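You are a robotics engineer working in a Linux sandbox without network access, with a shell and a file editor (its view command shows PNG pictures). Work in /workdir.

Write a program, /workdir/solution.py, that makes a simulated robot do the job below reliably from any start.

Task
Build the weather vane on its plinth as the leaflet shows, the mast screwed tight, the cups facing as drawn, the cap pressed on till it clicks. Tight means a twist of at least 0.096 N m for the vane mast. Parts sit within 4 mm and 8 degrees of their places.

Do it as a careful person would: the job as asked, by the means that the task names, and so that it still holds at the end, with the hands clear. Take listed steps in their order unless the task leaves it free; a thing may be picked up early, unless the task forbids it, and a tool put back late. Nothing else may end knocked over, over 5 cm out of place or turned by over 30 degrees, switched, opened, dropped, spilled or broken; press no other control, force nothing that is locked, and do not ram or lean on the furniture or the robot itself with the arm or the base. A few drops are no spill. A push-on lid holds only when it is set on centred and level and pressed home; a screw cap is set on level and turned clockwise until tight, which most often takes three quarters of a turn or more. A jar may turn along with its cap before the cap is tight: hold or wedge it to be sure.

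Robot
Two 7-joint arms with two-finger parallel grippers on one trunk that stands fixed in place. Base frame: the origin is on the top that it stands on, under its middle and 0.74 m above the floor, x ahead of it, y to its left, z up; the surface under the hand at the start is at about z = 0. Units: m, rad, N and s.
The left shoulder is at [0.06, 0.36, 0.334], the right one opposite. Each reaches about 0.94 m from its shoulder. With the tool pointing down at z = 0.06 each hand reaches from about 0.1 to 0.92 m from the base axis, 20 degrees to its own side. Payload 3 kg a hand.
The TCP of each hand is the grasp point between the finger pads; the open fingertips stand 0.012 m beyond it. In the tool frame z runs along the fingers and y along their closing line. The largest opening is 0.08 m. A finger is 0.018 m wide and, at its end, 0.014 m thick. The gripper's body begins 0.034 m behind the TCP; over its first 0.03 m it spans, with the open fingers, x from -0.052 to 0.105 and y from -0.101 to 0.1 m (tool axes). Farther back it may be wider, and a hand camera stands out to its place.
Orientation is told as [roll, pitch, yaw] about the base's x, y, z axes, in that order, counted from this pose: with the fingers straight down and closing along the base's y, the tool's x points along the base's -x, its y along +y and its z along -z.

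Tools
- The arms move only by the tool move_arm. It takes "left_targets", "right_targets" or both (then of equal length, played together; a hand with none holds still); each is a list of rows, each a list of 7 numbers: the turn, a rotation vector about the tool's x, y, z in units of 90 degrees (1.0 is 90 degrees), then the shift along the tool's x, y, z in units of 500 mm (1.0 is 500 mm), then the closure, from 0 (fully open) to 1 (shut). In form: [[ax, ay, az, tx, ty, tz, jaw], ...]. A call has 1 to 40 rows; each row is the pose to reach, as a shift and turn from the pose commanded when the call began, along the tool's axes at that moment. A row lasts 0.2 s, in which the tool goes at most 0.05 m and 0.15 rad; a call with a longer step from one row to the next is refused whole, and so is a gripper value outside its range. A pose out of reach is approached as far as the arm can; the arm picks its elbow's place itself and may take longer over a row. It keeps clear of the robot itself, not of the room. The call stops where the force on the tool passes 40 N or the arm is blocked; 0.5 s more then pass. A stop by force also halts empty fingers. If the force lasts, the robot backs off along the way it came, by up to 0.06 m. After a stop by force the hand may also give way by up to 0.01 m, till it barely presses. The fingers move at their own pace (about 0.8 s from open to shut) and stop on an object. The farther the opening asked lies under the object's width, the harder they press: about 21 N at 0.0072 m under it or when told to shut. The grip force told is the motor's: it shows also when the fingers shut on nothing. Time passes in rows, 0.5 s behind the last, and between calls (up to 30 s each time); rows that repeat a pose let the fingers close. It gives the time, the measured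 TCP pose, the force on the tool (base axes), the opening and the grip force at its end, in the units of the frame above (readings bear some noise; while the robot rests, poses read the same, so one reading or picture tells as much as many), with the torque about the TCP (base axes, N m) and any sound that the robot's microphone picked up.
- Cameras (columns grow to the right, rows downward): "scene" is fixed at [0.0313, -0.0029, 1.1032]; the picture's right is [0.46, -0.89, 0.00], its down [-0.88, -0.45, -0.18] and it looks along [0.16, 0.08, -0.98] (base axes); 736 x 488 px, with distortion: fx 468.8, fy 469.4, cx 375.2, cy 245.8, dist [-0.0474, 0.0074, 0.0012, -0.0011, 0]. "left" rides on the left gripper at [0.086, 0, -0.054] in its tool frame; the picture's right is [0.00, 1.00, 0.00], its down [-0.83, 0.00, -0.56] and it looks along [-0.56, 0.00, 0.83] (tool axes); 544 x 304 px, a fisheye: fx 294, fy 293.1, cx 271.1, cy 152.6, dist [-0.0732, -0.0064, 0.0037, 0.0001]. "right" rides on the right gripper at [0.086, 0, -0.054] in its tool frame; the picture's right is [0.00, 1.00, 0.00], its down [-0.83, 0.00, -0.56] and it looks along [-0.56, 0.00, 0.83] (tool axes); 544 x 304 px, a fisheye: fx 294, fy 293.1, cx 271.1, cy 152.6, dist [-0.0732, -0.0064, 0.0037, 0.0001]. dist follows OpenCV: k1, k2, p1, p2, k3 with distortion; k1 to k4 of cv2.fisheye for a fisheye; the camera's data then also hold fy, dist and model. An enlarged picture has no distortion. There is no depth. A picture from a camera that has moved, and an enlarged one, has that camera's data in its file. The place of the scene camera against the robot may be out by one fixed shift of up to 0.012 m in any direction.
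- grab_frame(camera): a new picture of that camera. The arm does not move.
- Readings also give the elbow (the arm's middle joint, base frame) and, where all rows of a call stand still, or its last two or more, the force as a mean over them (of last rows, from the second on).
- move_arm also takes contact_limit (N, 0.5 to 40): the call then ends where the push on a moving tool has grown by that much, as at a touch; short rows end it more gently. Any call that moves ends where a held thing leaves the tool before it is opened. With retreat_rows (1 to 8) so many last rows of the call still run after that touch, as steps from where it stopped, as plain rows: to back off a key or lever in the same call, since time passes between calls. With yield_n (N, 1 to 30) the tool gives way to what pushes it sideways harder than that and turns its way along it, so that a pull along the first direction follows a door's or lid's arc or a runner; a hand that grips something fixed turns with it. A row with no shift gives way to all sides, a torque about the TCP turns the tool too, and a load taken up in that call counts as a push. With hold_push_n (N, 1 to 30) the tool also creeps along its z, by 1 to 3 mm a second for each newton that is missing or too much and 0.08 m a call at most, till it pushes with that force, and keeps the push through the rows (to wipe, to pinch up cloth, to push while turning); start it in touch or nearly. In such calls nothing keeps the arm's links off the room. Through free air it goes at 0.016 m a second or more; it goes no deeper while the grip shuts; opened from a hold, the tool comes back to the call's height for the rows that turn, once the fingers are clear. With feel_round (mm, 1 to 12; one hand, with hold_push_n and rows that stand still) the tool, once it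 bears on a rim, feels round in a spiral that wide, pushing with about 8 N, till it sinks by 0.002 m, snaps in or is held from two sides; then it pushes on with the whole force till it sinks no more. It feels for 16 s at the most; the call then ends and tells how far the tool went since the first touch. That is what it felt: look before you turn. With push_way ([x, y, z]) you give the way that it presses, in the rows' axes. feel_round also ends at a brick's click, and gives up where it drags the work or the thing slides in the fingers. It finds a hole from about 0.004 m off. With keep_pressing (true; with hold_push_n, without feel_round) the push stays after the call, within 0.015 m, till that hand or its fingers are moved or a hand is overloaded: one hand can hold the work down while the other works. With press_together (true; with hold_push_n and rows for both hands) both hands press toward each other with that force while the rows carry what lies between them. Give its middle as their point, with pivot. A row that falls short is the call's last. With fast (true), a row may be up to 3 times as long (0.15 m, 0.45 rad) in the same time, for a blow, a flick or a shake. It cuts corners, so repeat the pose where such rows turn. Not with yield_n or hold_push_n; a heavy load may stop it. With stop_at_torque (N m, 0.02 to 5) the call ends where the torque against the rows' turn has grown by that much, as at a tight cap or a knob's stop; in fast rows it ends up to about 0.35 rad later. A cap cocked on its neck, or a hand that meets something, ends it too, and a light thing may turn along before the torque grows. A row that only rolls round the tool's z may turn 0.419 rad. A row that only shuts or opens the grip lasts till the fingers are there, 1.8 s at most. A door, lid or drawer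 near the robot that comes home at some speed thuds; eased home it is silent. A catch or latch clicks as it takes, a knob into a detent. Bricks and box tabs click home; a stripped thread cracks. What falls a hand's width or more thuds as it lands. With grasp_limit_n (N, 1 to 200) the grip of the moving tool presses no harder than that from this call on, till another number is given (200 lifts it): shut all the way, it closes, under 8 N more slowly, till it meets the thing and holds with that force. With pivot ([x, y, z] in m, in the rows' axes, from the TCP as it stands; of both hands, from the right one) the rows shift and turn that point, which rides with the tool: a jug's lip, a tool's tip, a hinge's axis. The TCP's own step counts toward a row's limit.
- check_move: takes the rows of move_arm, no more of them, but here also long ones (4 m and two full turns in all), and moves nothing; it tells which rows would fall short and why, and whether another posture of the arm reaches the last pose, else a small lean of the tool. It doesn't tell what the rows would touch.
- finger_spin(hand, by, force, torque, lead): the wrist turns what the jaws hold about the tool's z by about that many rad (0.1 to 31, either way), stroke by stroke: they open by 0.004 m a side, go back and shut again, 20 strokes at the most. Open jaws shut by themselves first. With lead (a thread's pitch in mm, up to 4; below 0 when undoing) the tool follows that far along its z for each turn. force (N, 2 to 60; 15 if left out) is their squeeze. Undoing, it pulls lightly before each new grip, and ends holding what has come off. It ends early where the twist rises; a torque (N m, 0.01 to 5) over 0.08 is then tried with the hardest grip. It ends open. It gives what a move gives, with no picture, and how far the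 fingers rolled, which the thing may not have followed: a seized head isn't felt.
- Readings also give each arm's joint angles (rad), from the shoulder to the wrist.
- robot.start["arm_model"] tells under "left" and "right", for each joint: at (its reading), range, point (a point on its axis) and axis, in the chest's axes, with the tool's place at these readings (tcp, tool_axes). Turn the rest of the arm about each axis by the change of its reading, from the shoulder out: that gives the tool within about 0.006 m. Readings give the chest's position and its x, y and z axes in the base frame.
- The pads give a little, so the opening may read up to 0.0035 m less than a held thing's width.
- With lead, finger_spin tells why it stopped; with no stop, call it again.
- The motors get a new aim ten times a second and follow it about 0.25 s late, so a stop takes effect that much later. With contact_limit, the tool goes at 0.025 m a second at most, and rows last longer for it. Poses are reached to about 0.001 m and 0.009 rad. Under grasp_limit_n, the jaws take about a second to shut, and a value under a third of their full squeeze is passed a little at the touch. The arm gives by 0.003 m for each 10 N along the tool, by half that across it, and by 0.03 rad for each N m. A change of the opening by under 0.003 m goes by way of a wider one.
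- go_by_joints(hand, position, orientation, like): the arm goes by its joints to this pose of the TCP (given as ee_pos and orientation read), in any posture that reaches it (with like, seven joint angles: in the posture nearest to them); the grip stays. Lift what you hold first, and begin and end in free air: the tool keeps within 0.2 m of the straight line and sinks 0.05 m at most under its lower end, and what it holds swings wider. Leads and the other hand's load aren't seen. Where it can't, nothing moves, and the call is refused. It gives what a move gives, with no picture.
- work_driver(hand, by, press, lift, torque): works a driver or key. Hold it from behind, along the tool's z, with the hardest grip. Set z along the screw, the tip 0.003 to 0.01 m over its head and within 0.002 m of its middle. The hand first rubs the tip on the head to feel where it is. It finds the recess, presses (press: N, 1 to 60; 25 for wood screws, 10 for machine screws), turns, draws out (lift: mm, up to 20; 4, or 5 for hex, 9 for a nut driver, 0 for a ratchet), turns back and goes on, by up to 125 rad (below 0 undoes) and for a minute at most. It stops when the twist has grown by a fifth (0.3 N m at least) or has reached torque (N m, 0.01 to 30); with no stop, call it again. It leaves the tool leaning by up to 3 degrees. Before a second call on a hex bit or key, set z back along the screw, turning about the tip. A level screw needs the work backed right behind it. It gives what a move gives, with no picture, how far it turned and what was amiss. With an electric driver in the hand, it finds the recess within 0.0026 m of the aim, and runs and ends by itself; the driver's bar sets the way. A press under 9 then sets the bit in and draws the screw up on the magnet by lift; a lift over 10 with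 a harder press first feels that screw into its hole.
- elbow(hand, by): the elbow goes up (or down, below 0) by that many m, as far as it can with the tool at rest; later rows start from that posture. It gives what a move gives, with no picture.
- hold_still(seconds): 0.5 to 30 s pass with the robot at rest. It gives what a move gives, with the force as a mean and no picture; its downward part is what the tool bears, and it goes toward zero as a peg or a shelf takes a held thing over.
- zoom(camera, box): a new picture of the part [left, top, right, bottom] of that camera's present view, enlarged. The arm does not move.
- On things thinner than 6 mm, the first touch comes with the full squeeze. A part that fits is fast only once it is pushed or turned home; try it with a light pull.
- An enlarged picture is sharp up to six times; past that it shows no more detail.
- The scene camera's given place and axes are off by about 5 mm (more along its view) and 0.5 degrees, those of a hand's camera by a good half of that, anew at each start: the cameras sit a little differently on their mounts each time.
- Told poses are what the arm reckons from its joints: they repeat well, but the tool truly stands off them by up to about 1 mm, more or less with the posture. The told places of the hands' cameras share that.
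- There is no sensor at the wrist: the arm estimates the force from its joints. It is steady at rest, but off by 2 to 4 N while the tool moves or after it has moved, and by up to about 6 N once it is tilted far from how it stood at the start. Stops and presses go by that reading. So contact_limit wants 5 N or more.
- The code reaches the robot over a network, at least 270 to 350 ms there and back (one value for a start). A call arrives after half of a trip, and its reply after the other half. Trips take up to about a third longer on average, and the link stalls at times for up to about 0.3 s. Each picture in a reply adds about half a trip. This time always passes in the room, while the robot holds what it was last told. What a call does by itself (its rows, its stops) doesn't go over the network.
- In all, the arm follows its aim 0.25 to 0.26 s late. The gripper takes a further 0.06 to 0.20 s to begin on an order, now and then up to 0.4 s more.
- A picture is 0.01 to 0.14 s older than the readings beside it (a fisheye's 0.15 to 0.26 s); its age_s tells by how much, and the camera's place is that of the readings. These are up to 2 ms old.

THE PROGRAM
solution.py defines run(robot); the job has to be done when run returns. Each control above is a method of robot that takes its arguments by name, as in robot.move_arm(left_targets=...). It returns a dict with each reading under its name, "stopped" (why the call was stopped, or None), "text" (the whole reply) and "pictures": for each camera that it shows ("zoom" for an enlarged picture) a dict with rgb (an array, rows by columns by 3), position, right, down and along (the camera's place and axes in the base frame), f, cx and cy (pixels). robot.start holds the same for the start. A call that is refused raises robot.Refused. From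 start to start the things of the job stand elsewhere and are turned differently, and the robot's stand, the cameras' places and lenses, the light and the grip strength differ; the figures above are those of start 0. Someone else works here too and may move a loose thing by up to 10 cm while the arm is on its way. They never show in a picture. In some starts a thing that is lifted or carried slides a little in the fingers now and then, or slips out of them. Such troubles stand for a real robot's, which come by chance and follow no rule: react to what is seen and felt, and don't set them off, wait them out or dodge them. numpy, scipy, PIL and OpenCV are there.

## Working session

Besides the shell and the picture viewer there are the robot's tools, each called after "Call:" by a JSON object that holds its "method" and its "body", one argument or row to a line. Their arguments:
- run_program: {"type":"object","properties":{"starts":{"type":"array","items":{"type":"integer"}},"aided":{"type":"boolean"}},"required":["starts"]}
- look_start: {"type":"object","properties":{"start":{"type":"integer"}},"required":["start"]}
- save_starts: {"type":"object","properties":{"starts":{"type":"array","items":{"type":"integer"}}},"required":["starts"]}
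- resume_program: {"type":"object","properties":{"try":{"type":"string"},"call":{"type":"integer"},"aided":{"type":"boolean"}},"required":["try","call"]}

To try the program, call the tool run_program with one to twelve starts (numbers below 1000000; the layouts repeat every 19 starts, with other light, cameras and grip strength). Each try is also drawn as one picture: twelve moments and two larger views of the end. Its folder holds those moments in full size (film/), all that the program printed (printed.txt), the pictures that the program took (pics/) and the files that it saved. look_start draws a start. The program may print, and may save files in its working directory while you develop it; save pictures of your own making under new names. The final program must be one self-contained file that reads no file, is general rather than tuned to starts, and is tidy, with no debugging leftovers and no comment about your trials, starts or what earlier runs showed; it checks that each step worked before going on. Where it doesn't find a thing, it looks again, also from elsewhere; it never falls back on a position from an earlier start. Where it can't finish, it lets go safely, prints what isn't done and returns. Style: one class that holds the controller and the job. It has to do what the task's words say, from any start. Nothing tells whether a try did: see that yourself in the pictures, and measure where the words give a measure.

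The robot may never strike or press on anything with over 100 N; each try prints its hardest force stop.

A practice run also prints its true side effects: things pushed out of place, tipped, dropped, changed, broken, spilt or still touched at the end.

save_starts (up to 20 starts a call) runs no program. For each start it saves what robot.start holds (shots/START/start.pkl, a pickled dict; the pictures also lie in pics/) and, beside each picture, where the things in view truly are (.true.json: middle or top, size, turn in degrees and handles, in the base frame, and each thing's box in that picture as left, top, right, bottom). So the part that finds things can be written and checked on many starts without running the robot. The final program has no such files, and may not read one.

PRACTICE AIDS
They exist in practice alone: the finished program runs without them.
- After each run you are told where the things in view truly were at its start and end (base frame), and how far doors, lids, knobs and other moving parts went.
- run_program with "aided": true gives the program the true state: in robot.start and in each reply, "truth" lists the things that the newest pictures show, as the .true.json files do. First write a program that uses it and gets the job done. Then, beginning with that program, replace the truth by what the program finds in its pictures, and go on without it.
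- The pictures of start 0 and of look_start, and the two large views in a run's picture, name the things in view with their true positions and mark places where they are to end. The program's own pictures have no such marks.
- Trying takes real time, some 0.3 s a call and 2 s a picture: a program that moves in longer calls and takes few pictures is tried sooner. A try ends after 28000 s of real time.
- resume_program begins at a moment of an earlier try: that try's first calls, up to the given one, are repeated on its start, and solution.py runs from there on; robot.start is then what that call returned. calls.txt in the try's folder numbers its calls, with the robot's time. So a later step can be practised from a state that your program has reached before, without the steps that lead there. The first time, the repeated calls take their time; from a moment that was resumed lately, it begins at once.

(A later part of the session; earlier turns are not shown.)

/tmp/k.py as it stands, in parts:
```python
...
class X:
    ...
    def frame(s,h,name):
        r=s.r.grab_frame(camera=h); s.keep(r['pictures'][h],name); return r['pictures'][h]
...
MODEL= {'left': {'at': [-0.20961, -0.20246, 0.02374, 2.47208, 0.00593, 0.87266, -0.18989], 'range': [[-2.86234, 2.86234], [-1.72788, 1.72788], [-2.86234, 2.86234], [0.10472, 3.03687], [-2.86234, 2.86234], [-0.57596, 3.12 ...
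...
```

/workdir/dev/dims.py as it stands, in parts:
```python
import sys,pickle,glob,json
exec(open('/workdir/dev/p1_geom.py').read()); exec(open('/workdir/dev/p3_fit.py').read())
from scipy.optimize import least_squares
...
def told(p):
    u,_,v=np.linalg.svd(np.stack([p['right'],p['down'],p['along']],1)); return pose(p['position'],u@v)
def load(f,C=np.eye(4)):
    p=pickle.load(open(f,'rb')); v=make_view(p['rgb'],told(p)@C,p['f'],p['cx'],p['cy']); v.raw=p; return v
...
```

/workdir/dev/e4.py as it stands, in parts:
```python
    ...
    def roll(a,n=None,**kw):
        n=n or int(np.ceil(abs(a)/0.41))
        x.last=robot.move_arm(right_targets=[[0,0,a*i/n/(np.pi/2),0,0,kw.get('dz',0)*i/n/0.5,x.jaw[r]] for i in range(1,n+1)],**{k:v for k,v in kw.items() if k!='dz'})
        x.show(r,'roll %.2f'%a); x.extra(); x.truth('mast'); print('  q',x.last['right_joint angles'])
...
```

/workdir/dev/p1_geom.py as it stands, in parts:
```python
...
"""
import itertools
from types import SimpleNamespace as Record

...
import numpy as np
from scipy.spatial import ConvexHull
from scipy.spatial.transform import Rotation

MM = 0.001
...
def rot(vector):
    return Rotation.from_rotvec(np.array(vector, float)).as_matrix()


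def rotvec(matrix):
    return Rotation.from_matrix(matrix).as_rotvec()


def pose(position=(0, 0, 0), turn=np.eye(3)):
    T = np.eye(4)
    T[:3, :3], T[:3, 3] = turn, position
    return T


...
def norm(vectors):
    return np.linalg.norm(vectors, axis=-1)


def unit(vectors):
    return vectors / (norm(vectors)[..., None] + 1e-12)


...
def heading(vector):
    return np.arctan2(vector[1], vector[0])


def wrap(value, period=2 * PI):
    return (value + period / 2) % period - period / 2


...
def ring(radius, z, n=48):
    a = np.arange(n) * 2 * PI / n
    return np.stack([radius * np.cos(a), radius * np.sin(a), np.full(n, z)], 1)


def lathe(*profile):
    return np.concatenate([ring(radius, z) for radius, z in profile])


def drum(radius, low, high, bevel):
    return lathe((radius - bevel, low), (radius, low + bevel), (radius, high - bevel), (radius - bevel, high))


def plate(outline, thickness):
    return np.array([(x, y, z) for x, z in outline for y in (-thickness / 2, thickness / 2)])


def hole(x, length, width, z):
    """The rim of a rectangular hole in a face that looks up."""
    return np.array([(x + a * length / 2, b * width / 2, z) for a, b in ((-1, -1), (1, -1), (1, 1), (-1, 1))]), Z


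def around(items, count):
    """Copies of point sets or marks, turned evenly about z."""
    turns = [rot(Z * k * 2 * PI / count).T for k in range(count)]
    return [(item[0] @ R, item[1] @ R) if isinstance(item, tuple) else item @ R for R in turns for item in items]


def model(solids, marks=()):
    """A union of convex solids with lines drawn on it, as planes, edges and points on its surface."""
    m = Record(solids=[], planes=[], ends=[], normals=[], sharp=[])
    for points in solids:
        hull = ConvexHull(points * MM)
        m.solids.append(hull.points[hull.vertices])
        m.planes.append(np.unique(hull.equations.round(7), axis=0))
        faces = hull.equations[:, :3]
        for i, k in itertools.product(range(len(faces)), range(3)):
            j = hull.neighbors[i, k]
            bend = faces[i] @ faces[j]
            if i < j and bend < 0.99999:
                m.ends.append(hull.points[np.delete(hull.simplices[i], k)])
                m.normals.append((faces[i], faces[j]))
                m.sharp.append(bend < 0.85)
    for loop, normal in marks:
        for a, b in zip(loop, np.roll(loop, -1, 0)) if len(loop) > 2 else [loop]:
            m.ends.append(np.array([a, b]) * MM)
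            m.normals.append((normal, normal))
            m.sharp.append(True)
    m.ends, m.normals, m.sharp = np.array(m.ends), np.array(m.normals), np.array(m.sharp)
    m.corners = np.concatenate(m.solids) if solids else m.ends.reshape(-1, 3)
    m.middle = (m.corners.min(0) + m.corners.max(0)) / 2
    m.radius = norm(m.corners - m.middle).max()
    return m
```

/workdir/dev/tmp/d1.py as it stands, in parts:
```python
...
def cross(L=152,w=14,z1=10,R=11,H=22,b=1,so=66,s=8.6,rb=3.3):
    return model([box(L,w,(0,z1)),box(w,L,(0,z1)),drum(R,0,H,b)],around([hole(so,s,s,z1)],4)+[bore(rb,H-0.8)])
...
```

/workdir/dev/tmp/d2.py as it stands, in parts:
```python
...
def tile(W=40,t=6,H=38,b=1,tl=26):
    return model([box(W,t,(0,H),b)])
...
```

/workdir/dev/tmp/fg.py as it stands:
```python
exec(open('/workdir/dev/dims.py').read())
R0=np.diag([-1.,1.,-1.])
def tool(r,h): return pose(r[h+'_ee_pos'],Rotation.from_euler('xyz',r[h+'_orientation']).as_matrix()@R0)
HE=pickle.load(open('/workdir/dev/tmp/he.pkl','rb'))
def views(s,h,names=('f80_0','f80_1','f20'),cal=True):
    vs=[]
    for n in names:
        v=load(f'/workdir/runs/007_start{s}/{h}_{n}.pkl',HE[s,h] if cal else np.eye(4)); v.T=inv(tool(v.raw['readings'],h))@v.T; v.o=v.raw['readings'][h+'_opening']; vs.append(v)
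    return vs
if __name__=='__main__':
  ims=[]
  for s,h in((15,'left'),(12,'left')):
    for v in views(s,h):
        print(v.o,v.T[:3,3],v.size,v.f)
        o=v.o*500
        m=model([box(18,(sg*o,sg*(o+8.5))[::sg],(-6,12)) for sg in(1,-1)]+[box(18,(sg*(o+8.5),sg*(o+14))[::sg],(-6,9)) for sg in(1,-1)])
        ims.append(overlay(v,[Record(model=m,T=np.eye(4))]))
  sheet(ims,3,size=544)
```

View /tmp/a.png

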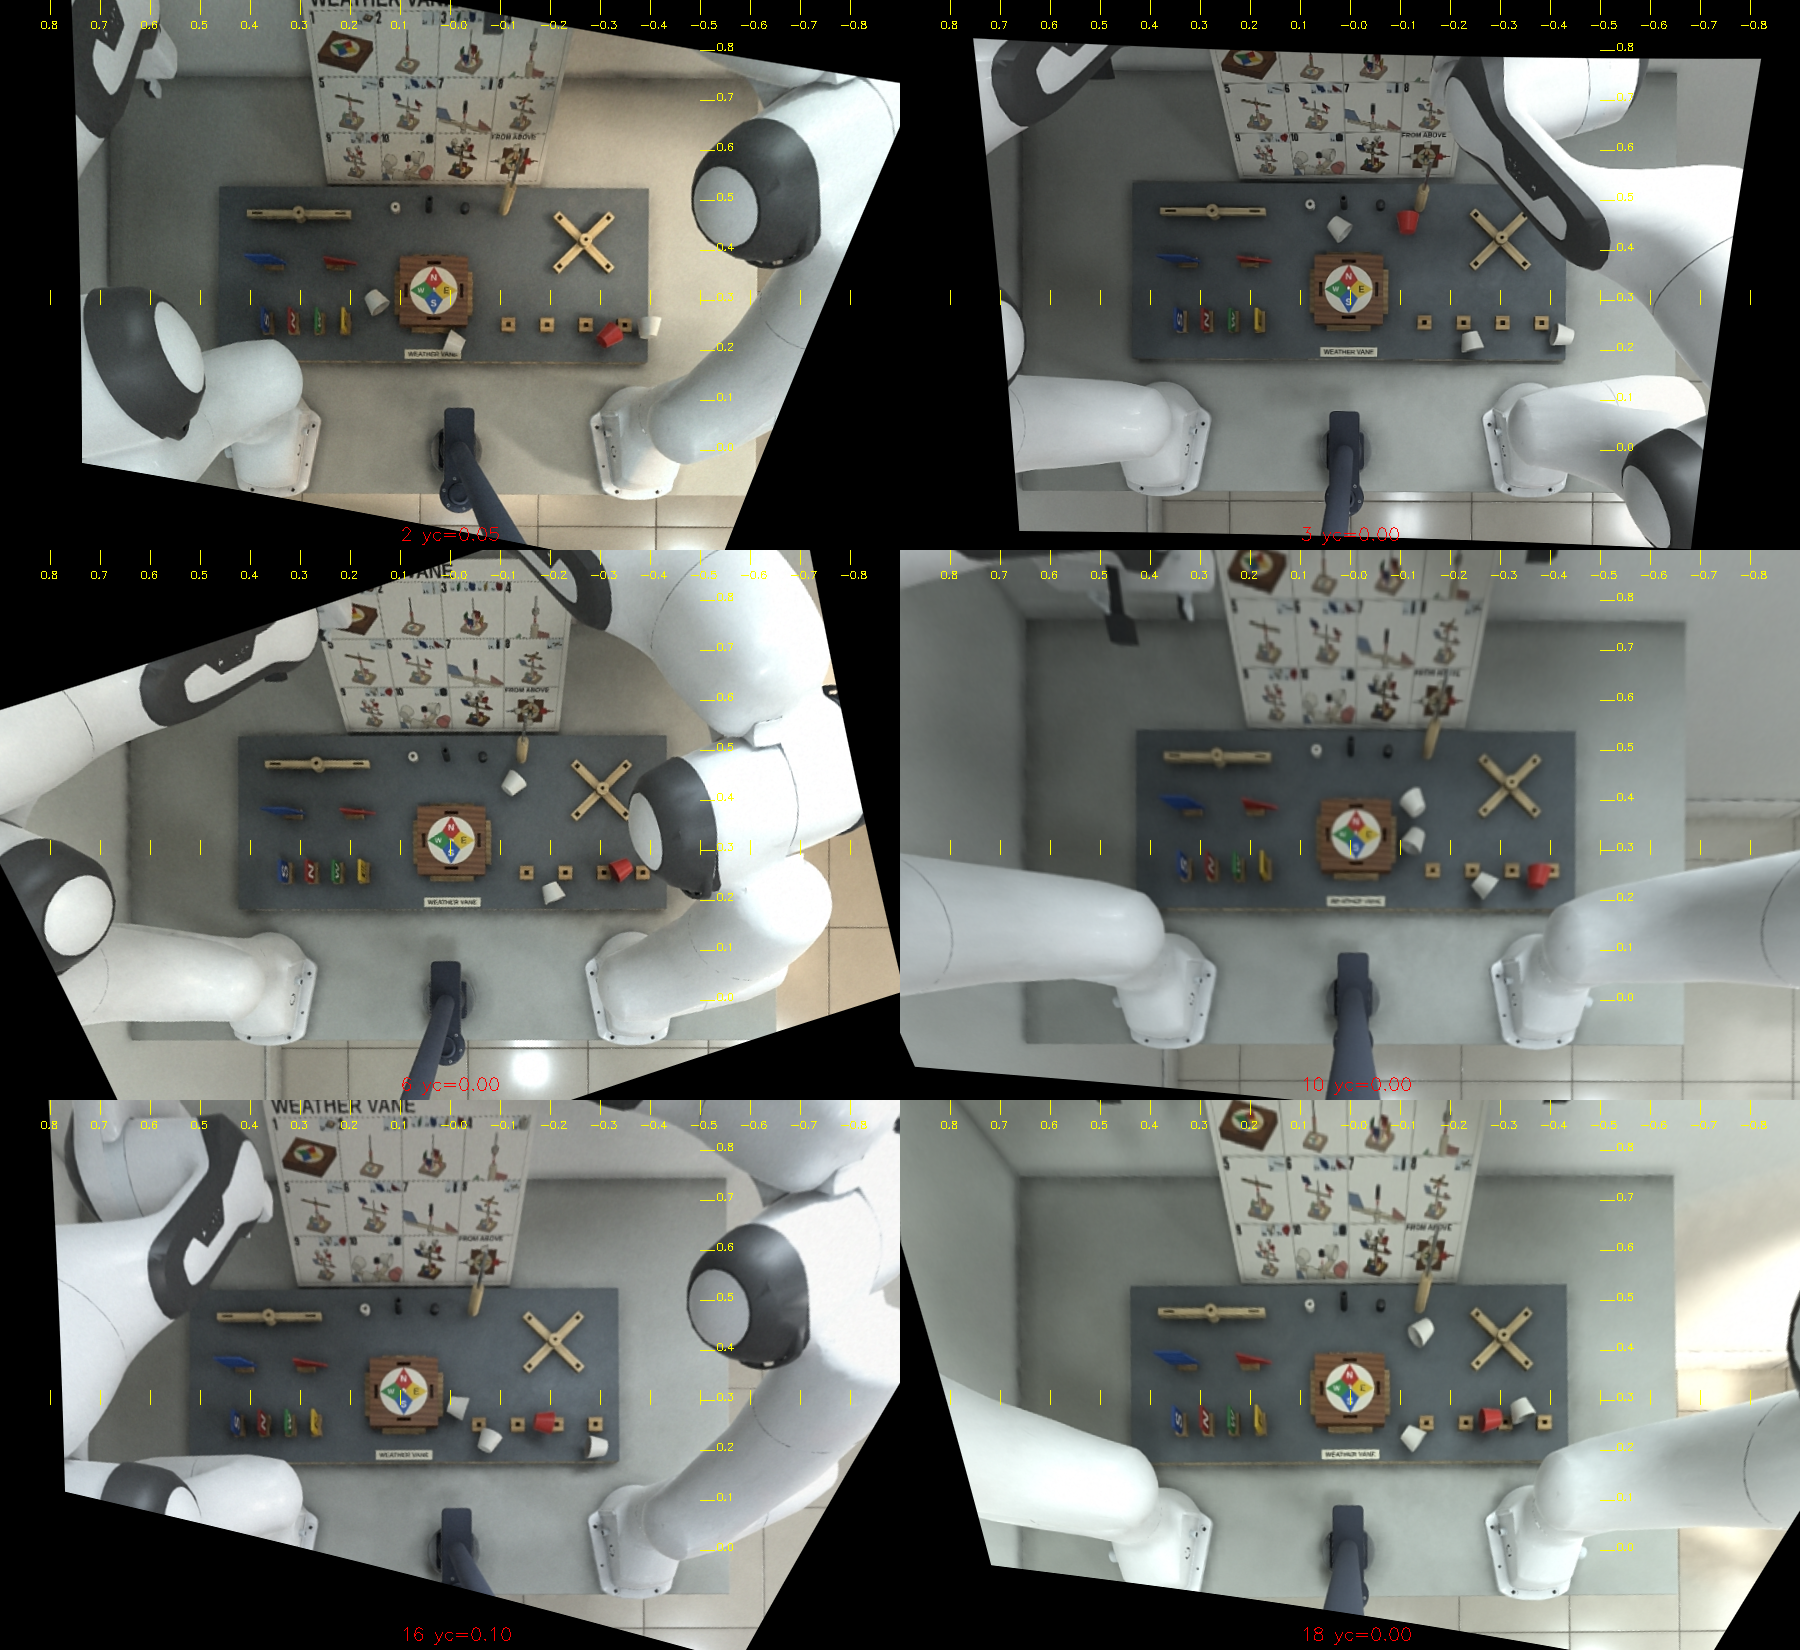

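```bash
cd /workdir; python3 - <<'E'
import re
s=open('dev/p1_geom.py').read()
s=s.replace("from scipy.spatial import ConvexHull\n","from scipy.spatial import ConvexHull\nfrom scipy.spatial.distance import cdist\n")
s=s.replace("import itertools\n","import functools\nimport itertools\n")
s=s.replace('''def wrap(value''','''def yawed(turn, position=(0, 0, 0)):
    return pose(position, rot(Z * turn))


def wrap(value''')
old=s[s.index("def model("):]
new='''def surface(hull, spacing):
    """Points spread over a convex hull, its corners first."""
    random = np.random.default_rng(0)
    faces = hull.points[hull.simplices]
    areas = norm(np.cross(faces[:, 1] - faces[:, 0], faces[:, 2] - faces[:, 0]))
    chosen = random.choice(len(faces), int(4 * areas.sum() / spacing ** 2), p=areas / areas.sum())
    inner = np.einsum('nk,nkj->nj', random.dirichlet((0.5, 0.5, 0.5), len(chosen)), faces[chosen])
    points = np.concatenate([hull.points[hull.vertices], inner])
    return points[np.unique((points / spacing).round(), axis=0, return_index=True)[1]]


def model(solids, marks=(), spacing=5, **facts):
    """A union of convex solids with lines drawn on it, as planes, edges and points on its surface."""
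    m = Record(solids=[], planes=[], ends=[], normals=[], sharp=[], points=np.zeros((0, 3)), **facts)
    for points in solids:
        hull = ConvexHull(points * MM)
        m.solids.append(hull.points[hull.vertices])
        m.planes.append(np.unique(hull.equations.round(7), axis=0))
        m.points = np.concatenate([m.points, surface(hull, spacing * MM)])
        faces = hull.equations[:, :3]
        for i, k in itertools.product(range(len(faces)), range(3)):
            j = hull.neighbors[i, k]
            bend = faces[i] @ faces[j]
            if i < j and bend < 0.99999:
                m.ends.append(hull.points[np.delete(hull.simplices[i], k)])
                m.normals.append((faces[i], faces[j]))
                m.sharp.append(bend < 0.85)
    for loop, normal in marks:
        for a, b in zip(loop, np.roll(loop, -1, 0)) if len(loop) > 2 else [loop]:
            m.ends.append(np.array([a, b]) * MM)
            m.normals.append((normal, normal))
            m.sharp.append(True)
    m.ends, m.normals, m.sharp = np.array(m.ends), np.array(m.normals), np.array(m.sharp)
    m.corners = np.concatenate(m.solids) if solids else m.ends.reshape(-1, 3)
    m.middle = (m.corners.min(0) + m.corners.max(0)) / 2
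    m.radius = norm(m.corners - m.middle).max()
    return m

'''
s=s.replace(old,new)
open('dev/p1_geom.py','w').write(s)
E
sed -i 's#he.pkl#he2.pkl#; s#v.T=inv(tool(v.raw\[.readings.\],h))@v.T;#v.T=pose([.086,0,-.054],Rotation.from_matrix(np.array([[0,1,0],[-0.827,0,-0.562],[-0.562,0,0.827]]).T).as_matrix())@HE[s,h] if cal else inv(tool(v.raw["readings"],h))@v.T;#' dev/tmp/fg.py; python3 dev/tmp/fg2.py; for i in 1 2; do python3 - <<'E'
import pickle,re
p=pickle.load(open('/workdir/dev/tmp/fpar.pkl','rb'))
s=open('/workdir/dev/tmp/fg2.py').read()
s=re.sub(r"par.update\(.*\)","par.update(%s)"%",".join(f"{k}={v:.2f}" for k,v in p.items()),s); open('/workdir/dev/tmp/fg2.py','w').write(s)
E
python3 dev/tmp/fg2.py | head -1; done
```

```text
zA=-6.16(0.16) zB=-5.93(0.16) yC0=8.55(0.16) yC1=8.56(0.16) yD0=9.42(0.10) yD1=9.38(0.10) yE0=14.37(0.12) yE1=14.26(0.11) zF=8.92(0.18) yH0=8.31(0.13) yH1=13.47(0.13) yI0=16.06(0.18) yI1=24.83(0.18) yG0=8.32(0.17) yG1=16.96(0.17) med 0.24
(0, 'left') [ 0.03  0.03 -0.26] [ 0.03 -0.06 -0.01]
(0, 'right') [-0.35  0.12 -0.57] [-0.02  0.03  0.02]
(1, 'left') [ 0.04  0.01 -0.03] [-0.04 -0.03  0.01]
(1, 'right') [-0.2   0.08 -0.51] [-0.03  0.01  0.03]
(4, 'left') [-0.04  0.06 -0.11] [ 0.04  0.   -0.01]
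(4, 'right') [-0.24  0.15 -0.67] [ 0.06  0.03 -0.01]
(5, 'left') [ 0.03 -0.07 -0.11] [-0.01 -0.02  0.  ]
(5, 'right') [-0.1   0.13 -0.97] [-0.03  0.01  0.03]
(12, 'left') [-0.13  0.03 -0.29] [-0.01 -0.    0.01]
(12, 'right') [-0.25  0.02 -0.37] [-0.01  0.02  0.03]
(15, 'left') [-0.02  0.02 -0.36] [ 0.01 -0.02 -0.01]
(15, 'right') [-0.23  0.02 -0.63] [-0.01  0.03  0.04]
zA=-6.20(0.16) zB=-5.95(0.16) yC0=8.56(0.16) yC1=8.57(0.16) yD0=9.40(0.10) yD1=9.36(0.10) yE0=14.35(0.12) yE1=14.24(0.11) zF=8.90(0.18) yH0=8.28(0.13) yH1=13.44(0.13) yI0=16.02(0.18) yI1=24.79(0.18) yG0=8.28(0.17) yG1=16.92(0.17) med 0.24
zA=-6.20(0.16) zB=-5.95(0.16) yC0=8.56(0.16) yC1=8.57(0.16) yD0=9.40(0.10) yD1=9.36(0.10) yE0=14.35(0.12) yE1=14.24(0.11) zF=8.90(0.18) yH0=8.28(0.13) yH1=13.44(0.13) yI0=16.02(0.18) yI1=24.79(0.18) yG0=8.28(0.17) yG1=16.92(0.17) med 0.24
```

```bash
cd /workdir; cat > dev/p2_kit.py <<'E'

# ----------------------------------------------------------------------------------------------------- the kit

def grips(points, closing, width, cost=0.0, leans=range(-90, 91, 10), back=0):
    """Tool poses that put the middle of the pads on the points, leaning about the closing line by so many degrees."""
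    down = -Z if closing is not Z else X
    result = []
    for point, lean, side in itertools.product(points, leans, (1, -1)):
        along = rot(closing * np.radians(lean)) @ down
        turn = np.stack([np.cross(side * closing, along), side * closing, along], 1)
        result.append(Record(T=pose((point - (3 + back) * along) * MM, turn), width=width * MM, cost=cost))
    return result


def turns(count, flips=False):
    """The poses in which a part looks the same; one that flips turns over about the height given."""
    result = [yawed(k * 2 * PI / count) for k in range(count)]
    return result + [pose(Z * 2 * flips * MM, rot(X * PI)) @ T for T in result] if flips else result


def bore(z):
    return ring(3.4, z + 0.01), Z


def cone_of_cup(*profile):
    return lathe(*profile) @ rot(Y * PI / 2).T + 25 * Z


def build_kit():
    """The parts.  Each has its origin where it rests on its seat, and z up as built.

    `peg` is how far it reaches into its seat, and `rests` are its own directions that can point down on a table.
    """
    rose = [(np.array([a + (0.4,), b + (0.4,)]), Z) for a, b in
            (((0, 0), (17.2, 17.2)), ((17.2, 17.2), (45, 0)), ((17.2, -17.2), (45, 0)))]
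    flat, aside = [-Z, Y, -Y], np.array([-0.21, 0.91, -0.36])
    return {
        'plinth': model([box(130, 130, (-25, 0)), lathe((3, 0), (3, 10.3), (2.1, 11.2))],
                        [(ring(45.2, 0.4, 96), Z)] + around(rose + [hole(53, 6.4, 26.4, 0)], 4), spacing=7),
        'mast': model([lathe((10, 0), (10, 89), (9, 90)), lathe((3, 90), (3, 190.5), (1.8, 192))],
                      same=turns(12), rests=[-Z, X], peg=0, spacing=4,
                      grips=grips([(0, 0, 173)], Y, 6, leans=[0]) + grips([(0, 0, 78)], Y, 20, 1.5)),
        'tile': model([box(40, 6, (0, 38), 1), box(26, 6, (-9, 1))], same=turns(2), rests=flat, peg=9,
                      grips=grips([(0, 0, 27)], X, 40, 0.3) + grips([(0, 0, 9)], X, 40, 3)
                      + grips([(x, 0, 28) for x in (-9, 9)], Y, 6)),
        'bead': model([drum(9, 0, 14, 1.5)], [bore(14)], same=turns(12, 7), rests=[-Z, X], peg=0,
                      grips=grips([(0, 0, 11)], Y, 18) + grips([(0, 0, 7)], Y, 18, 0.5, back=2)),
        'shaft': model([box(200, 12, (5, 16)), drum(12, 0, 20, 1)],
                       [hole(80, 20.5, 4.5, 16), hole(-80, 20.5, 4.5, 16), bore(20)], same=turns(2),
                       rests=[-Z, Z, Y], peg=0,
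                       grips=grips([(0, 0, 12)], Y, 24) + grips([(x, 0, 12) for x in (-45, 45)], Y, 12, 3)
                       + grips([(0, 0, 10)], Z, 20, 3, range(0, 360, 10))),
        'fin': model([plate([(-30, 0), (25, 0), (3, 39), (-46, 39)], 4), box(20, 4, (-9, 0))], same=turns(1),
                     rests=flat, peg=9, grips=grips([(-3, 0, 24)], Y, 4) + grips([(-25, 0, 29)], Y, 4, 2)
                     + grips([(-20, 0, 19.5)], Z, 39, 3, range(0, 360, 10))
                     + grips([(0, 0, -10)], X, 20, 4, range(0, 360, 10))),
        'head': model([plate([(-18, 0), (42, 0), (42, 1.5), (-18, 33)], 4), box(20, 4, (-9, 0))], same=turns(1),
                      rests=flat, peg=9, grips=grips([(-3, 0, 15)], Y, 4) + grips([(-10, 0, 21)], Y, 4, 1)
                      + grips([(0, 0, -10)], X, 20, 4, range(0, 360, 10))),
        'spacer': model([drum(7, 0, 42, 0.5)], [bore(42)], same=turns(12, 21), rests=[-Z, X], peg=0,
                        grips=grips([(0, 0, 37)], Y, 14) + grips([(0, 0, 28)], Y, 14, 0.5, back=3)),
        'cross': model([box(152, 16, (0, 10)), box(16, 152, (0, 10)), drum(12, 0, 22, 1)],
                       around([hole(66, 8.4, 8.4, 10)], 4) + [bore(22)], same=turns(4), rests=[-Z, Z], peg=0,
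                       grips=grips([(0, 0, 21)], unit(X + Y), 24) + grips([(0, 0, 21)], Y, 24)
                       + grips([(42, 0, 7)], Y, 16, 3, range(0, 360, 10))),
        'cup': model([cone_of_cup((14, -16), (21, 16), (20.1, 16.6)), box(14, 14, (0, 10)), box(8, 8, (-9, 0))],
                     same=turns(1), rests=[-Z, X, -X, aside, aside * (1, -1, 1)], peg=9,
                     grips=grips([(-6, 0, 25)], Y, 36, 0, range(-130, 131, 10))
                     + grips([(0, 0, 25)], X, 33, 0.7, range(-130, 131, 10), back=14)),
        'cap': model([lathe((9, 0), (9, 14.5), (7.5, 16.2), (5, 17.4), (1, 18))], same=turns(12), rests=[-Z, X, Z],
                     peg=0, grips=grips([(0, 0, 11)], Y, 18) + grips([(0, 0, 8)], Y, 18, 0.5, back=2)),
    }


KIT = build_kit()

# The edges of a fully open finger that its own hand's camera sees, in the tool's frame.
FINGER_EDGES = np.array([[(9, 43, -6.2), (9, 48, -6.2)], [(-9, 41.5, -5.95), (-9, 47.5, -5.95)],
                         [(-8, 48.56, -6), (8, 48.56, -6)], [(9, 49.4, -5), (9, 49.36, 6)],
                         [(9, 54.35, -5), (9, 54.24, 6)], [(9, 42, 8.9), (9, 52, 8.9)],
                         [(-9, 48.28, -7), (-9, 53.44, -17)], [(9, 56.02, -7), (9, 64.79, -20)],
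                         [(9, 48.28, -7), (9, 56.92, -20)]])
OPEN_FINGERS = model([], [(edge * (1, side, 1), unit(X - Z)) for edge in FINGER_EDGES for side in (1, -1)])


@functools.lru_cache(maxsize=None)
def hand_model(opening):
    """The hand as boxes in the tool's frame, for an opening in whole millimetres."""
    half = opening / 2
    fingers = [box(18, (half, half + 14.5), (-6, 12)), box(20, (half + 8, half + 22), (-20, -6)),
               box(22, (half + 6, half + 27), (-34, -20))]
    body = [box(40, 202, (-50, -34)), box(52, 206, (-100, -50)), box(44, 206, (-150, -100)), box(88, 88, (-160, -108)),
            box((-53, -26), 34, (-80, -42)), box((72, 92), 32, (-60, -41)), box((68, 108), 32, (-82, -50)),
            box((25, 70), 16, (-104, -63))]
    m = model(fingers + [finger * (1, -1, 1) for finger in fingers] + body, spacing=8)
    m.boxes = np.array([bounds(solid) for solid in m.solids])
    return m


def bounds(points):
    """The middle and the half sizes of the box round the points."""
    return (points.min(0) + points.max(0)) / 2, (points.max(0) - points.min(0)) / 2

E
cat > dev/p4_arm.py <<'E'


# ------------------------------------------------------------------------------------------------------ an arm

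def make_arm(told, chest):
    axes = unit(np.array(told['axis']))
    return Record(at=np.array(told['at']), low=np.array(told['range'])[:, 0], high=np.array(told['range'])[:, 1],
                  points=np.array(told['point']) + chest, axes=axes, spins=np.cross(np.eye(3), axes[:, None]),
                  tool=pose(told['tcp'] + chest, rot(rotvec(np.array(told['tool_axes']).T))))


def forward(arm, q):
    """For rows of joint angles: the tool's poses, and a point on each joint's axis and its direction."""
    turn, shift = np.tile(np.eye(3), (len(q), 1, 1)), np.zeros((len(q), 3))
    points, axes = np.zeros((2, len(q), 7, 3))
    for i, spin in enumerate(arm.spins):
        points[:, i], axes[:, i] = turn @ arm.points[i] + shift, turn @ arm.axes[i]
        by = (q[:, i] - arm.at[i])[:, None, None]
        turn = turn @ (np.eye(3) + np.sin(by) * spin + (1 - np.cos(by)) * (spin @ spin))
        shift = points[:, i] - turn @ arm.points[i]
    T = np.tile(np.eye(4), (len(q), 1, 1))
    T[:, :3, :3], T[:, :3, 3] = turn, shift
    return T @ arm.tool, points, axes


def inverse(arm, goals, seeds=None):
    """Postures with the elbow up for the tool's poses, and how awkward each is (infinite if out of reach)."""
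    goals = np.array(goals).reshape(-1, 4, 4)
    if seeds is None:
        way = heading((goals[:, :3, 3] - 0.1 * goals[:, :3, 2] - arm.points[0]).T)
        yaw = np.arctan2(-goals[:, 1, 0] - goals[:, 0, 1], goals[:, 1, 1] - goals[:, 0, 0])
        middle = (arm.low[6] + arm.high[6]) / 2
        seeds = np.tile([0, 0, 0, 2.3, 0, 0.9, 0], (len(goals), 1))
        seeds[:, 0], seeds[:, 6] = arm.axes[0, 2] * way, wrap(arm.axes[0, 2] * (way - yaw) - middle) + middle
    q = np.array(np.broadcast_to(seeds, (len(goals), 7)))
    for step in range(30):
        T, points, axes = forward(arm, q)
        error = np.hstack([goals[:, :3, 3] - T[:, :3, 3],
                           0.3 * rotvec(goals[:, :3, :3] @ T[:, :3, :3].transpose(0, 2, 1))])
        J = np.concatenate([np.cross(axes, T[:, None, :3, 3] - points), 0.3 * axes], 2)
        square = J.transpose(0, 2, 1) @ J
        drift = -q * (0, 0, 0.4, 0, 0.1, 0, 0) + np.maximum(0, arm.low + 0.3 - q) - np.maximum(0, q - arm.high + 0.3)
        drift *= step < 24
        rest = error[..., None] - J.transpose(0, 2, 1) @ drift[..., None]
        change = drift + (J @ np.linalg.solve(square + 1e-4 * np.eye(6), rest))[..., 0]
        q = np.clip(q + change / np.maximum(1, np.abs(change).max(1, keepdims=True) / 0.35), arm.low, arm.high)
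    room = np.minimum(q - arm.low, arm.high - q) - (0.2, 0.2, 0.2, 0.1, 0.2, 0.15, 0.4)
    agility = np.sqrt(np.linalg.eigvalsh(square)[:, 0].clip(0))
    cost = (np.maximum(0, 1 - room / 0.2) ** 2).sum(1) + q[:, 2] ** 2 + 0.15 * q[:, 4] ** 2 + 0.0015 / (agility + 1e-3) ** 2
    good = (norm(error) < 5e-4) & (room.min(1) > 0) & (np.abs(q[:, 2]) < 0.7) & (agility > 0.03)
    return q, np.where(good, cost, np.inf)


def links(arm, q):
    """For rows of joint angles: the tool's poses, and balls (x, y, z, radius) round the links from the foot up."""
    T, points, axes = forward(arm, q)
    shoulder, upper, elbow, wrist = points[:, 1], points[:, 2], points[:, 3], points[:, 5]
    fore = axes[:, 4] * np.sign(((wrist - elbow) * axes[:, 4]).sum(1, keepdims=True))
    balls = [(shoulder - Z * drop, radius) for drop, radius in ((0.3, 0.085), (0.22, 0.072), (0.15, 0.068), (0.08, 0.07))]
    balls += [(shoulder + (upper - shoulder) * share, 0.068) for share in (0.25, 0.5, 0.75)]
    for side in (1, -1):
        balls += [(shoulder + side * 0.068 * axes[:, 1], 0.066), (elbow + side * 0.05 * axes[:, 3], 0.066)]
    balls += [(wrist - back * fore, 0.062) for back in (0.34, 0.27, 0.2)]
    for side in (1, -1):
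        balls += [(wrist - back * fore + side * out * axes[:, 5], radius)
                  for back, out, radius in ((0.15, 0.05, 0.045), (0.08, 0.07, 0.04), (0, 0.075, 0.055))]
    balls += [(wrist, 0.058)] + [(T[:, :3, 3] - back * T[:, :3, 2], 0.05) for back in (0.18, 0.25)]
    return T, np.stack([np.insert(centre, 3, radius, axis=1) for centre, radius in balls], 1)


def box_gap(T, boxes, balls):
    """The least distance between boxes that ride with the tool and some balls."""
    local = (balls[:, :3] - T[:3, 3]) @ T[:3, :3]
    middle, half = bounds(np.concatenate([boxes[:, 0] - boxes[:, 1], boxes[:, 0] + boxes[:, 1]]))
    near = (np.abs(local - middle) - half).max(1) < balls[:, 3] + 0.03
    gaps = norm(np.maximum(np.abs(local[near, None] - boxes[:, 0]) - boxes[:, 1], 0)) - balls[near, 3:]
    return gaps.min(initial=0.03)


def as_balls(points, radius=0.0):
    return np.insert(np.asarray(points, float).reshape(-1, 3), 3, radius, axis=1)
E
cat > /tmp/t.py <<'E'
import time
t=time.time()
for p in('p1_geom','p2_kit','p3_fit','p4_arm','model'): exec(open(f'/workdir/dev/{p}.py').read())
print(time.time()-t,{k:(len(m.points),len(getattr(m,'grips',[]))) for k,m in KIT.items()})
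t=time.time(); m=hand_model(40); print(time.time()-t,len(m.points))
R0=np.diag([-1.,1.,-1.])
for h in('left','right'):
  a=make_arm(MODEL[h],np.array([0,0,.334]))
  G=[pose([0.305,0,0.22],rot(Z*y)@R0) for y in np.arange(0,6.28,0.524)]
  t=time.time(); q,c=inverse(a,G); print(time.time()-t,c.round(2))
  G=[pose([x,.36*(1 if h=='left' else -1),0.05],R0) for x in np.arange(0.3,0.9,0.05)]
  t=time.time(); q,c=inverse(a,G); print(time.time()-t,c.round(2))
  G=[pose([0.245,.36*(1 if h=='left' else -1),0.05],rot(Y*p)@R0) for p in np.arange(-1.2,1.3,0.2)]
  t=time.time(); q,c=inverse(a,G); print(time.time()-t,c.round(2))
t=time.time(); q,c=inverse(a,G*80); print(time.time()-t)
E
python3 /tmp/t.py
```

```text
0.7761585712432861 {'plinth': (930, 0), 'mast': (557, 40), 'tile': (244, 152), 'bead': (72, 76), 'shaft': (427, 186), 'fin': (121, 220), 'head': (78, 148), 'spacer': (74, 76), 'cross': (848, 148), 'cup': (295, 108), 'cap': (76, 76)}
0.04665780067443848 3440
0.018943071365356445 [0.08 0.09  inf  inf 0.77 0.08 0.08 0.08 0.08 0.08 0.08 0.08]
0.016945600509643555 [ inf  inf 1.39 0.41 0.24 0.16 0.11 0.08 0.09 0.11 0.18 0.71  inf]
0.01645040512084961 [ inf  inf  inf  inf  inf  inf  inf  inf  inf  inf 0.23 0.05 0.05]
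0.016142606735229492 [0.08 0.08 0.08 0.08 0.08 0.08 0.08 0.08 0.81  inf  inf 0.08]
0.01663661003112793 [ inf  inf 1.39 0.41 0.24 0.16 0.11 0.08 0.09 0.11 0.18 0.71  inf]
0.016356229782104492 [ inf  inf  inf  inf  inf  inf  inf  inf  inf  inf 0.23 0.05 0.05]
0.2090606689453125
```

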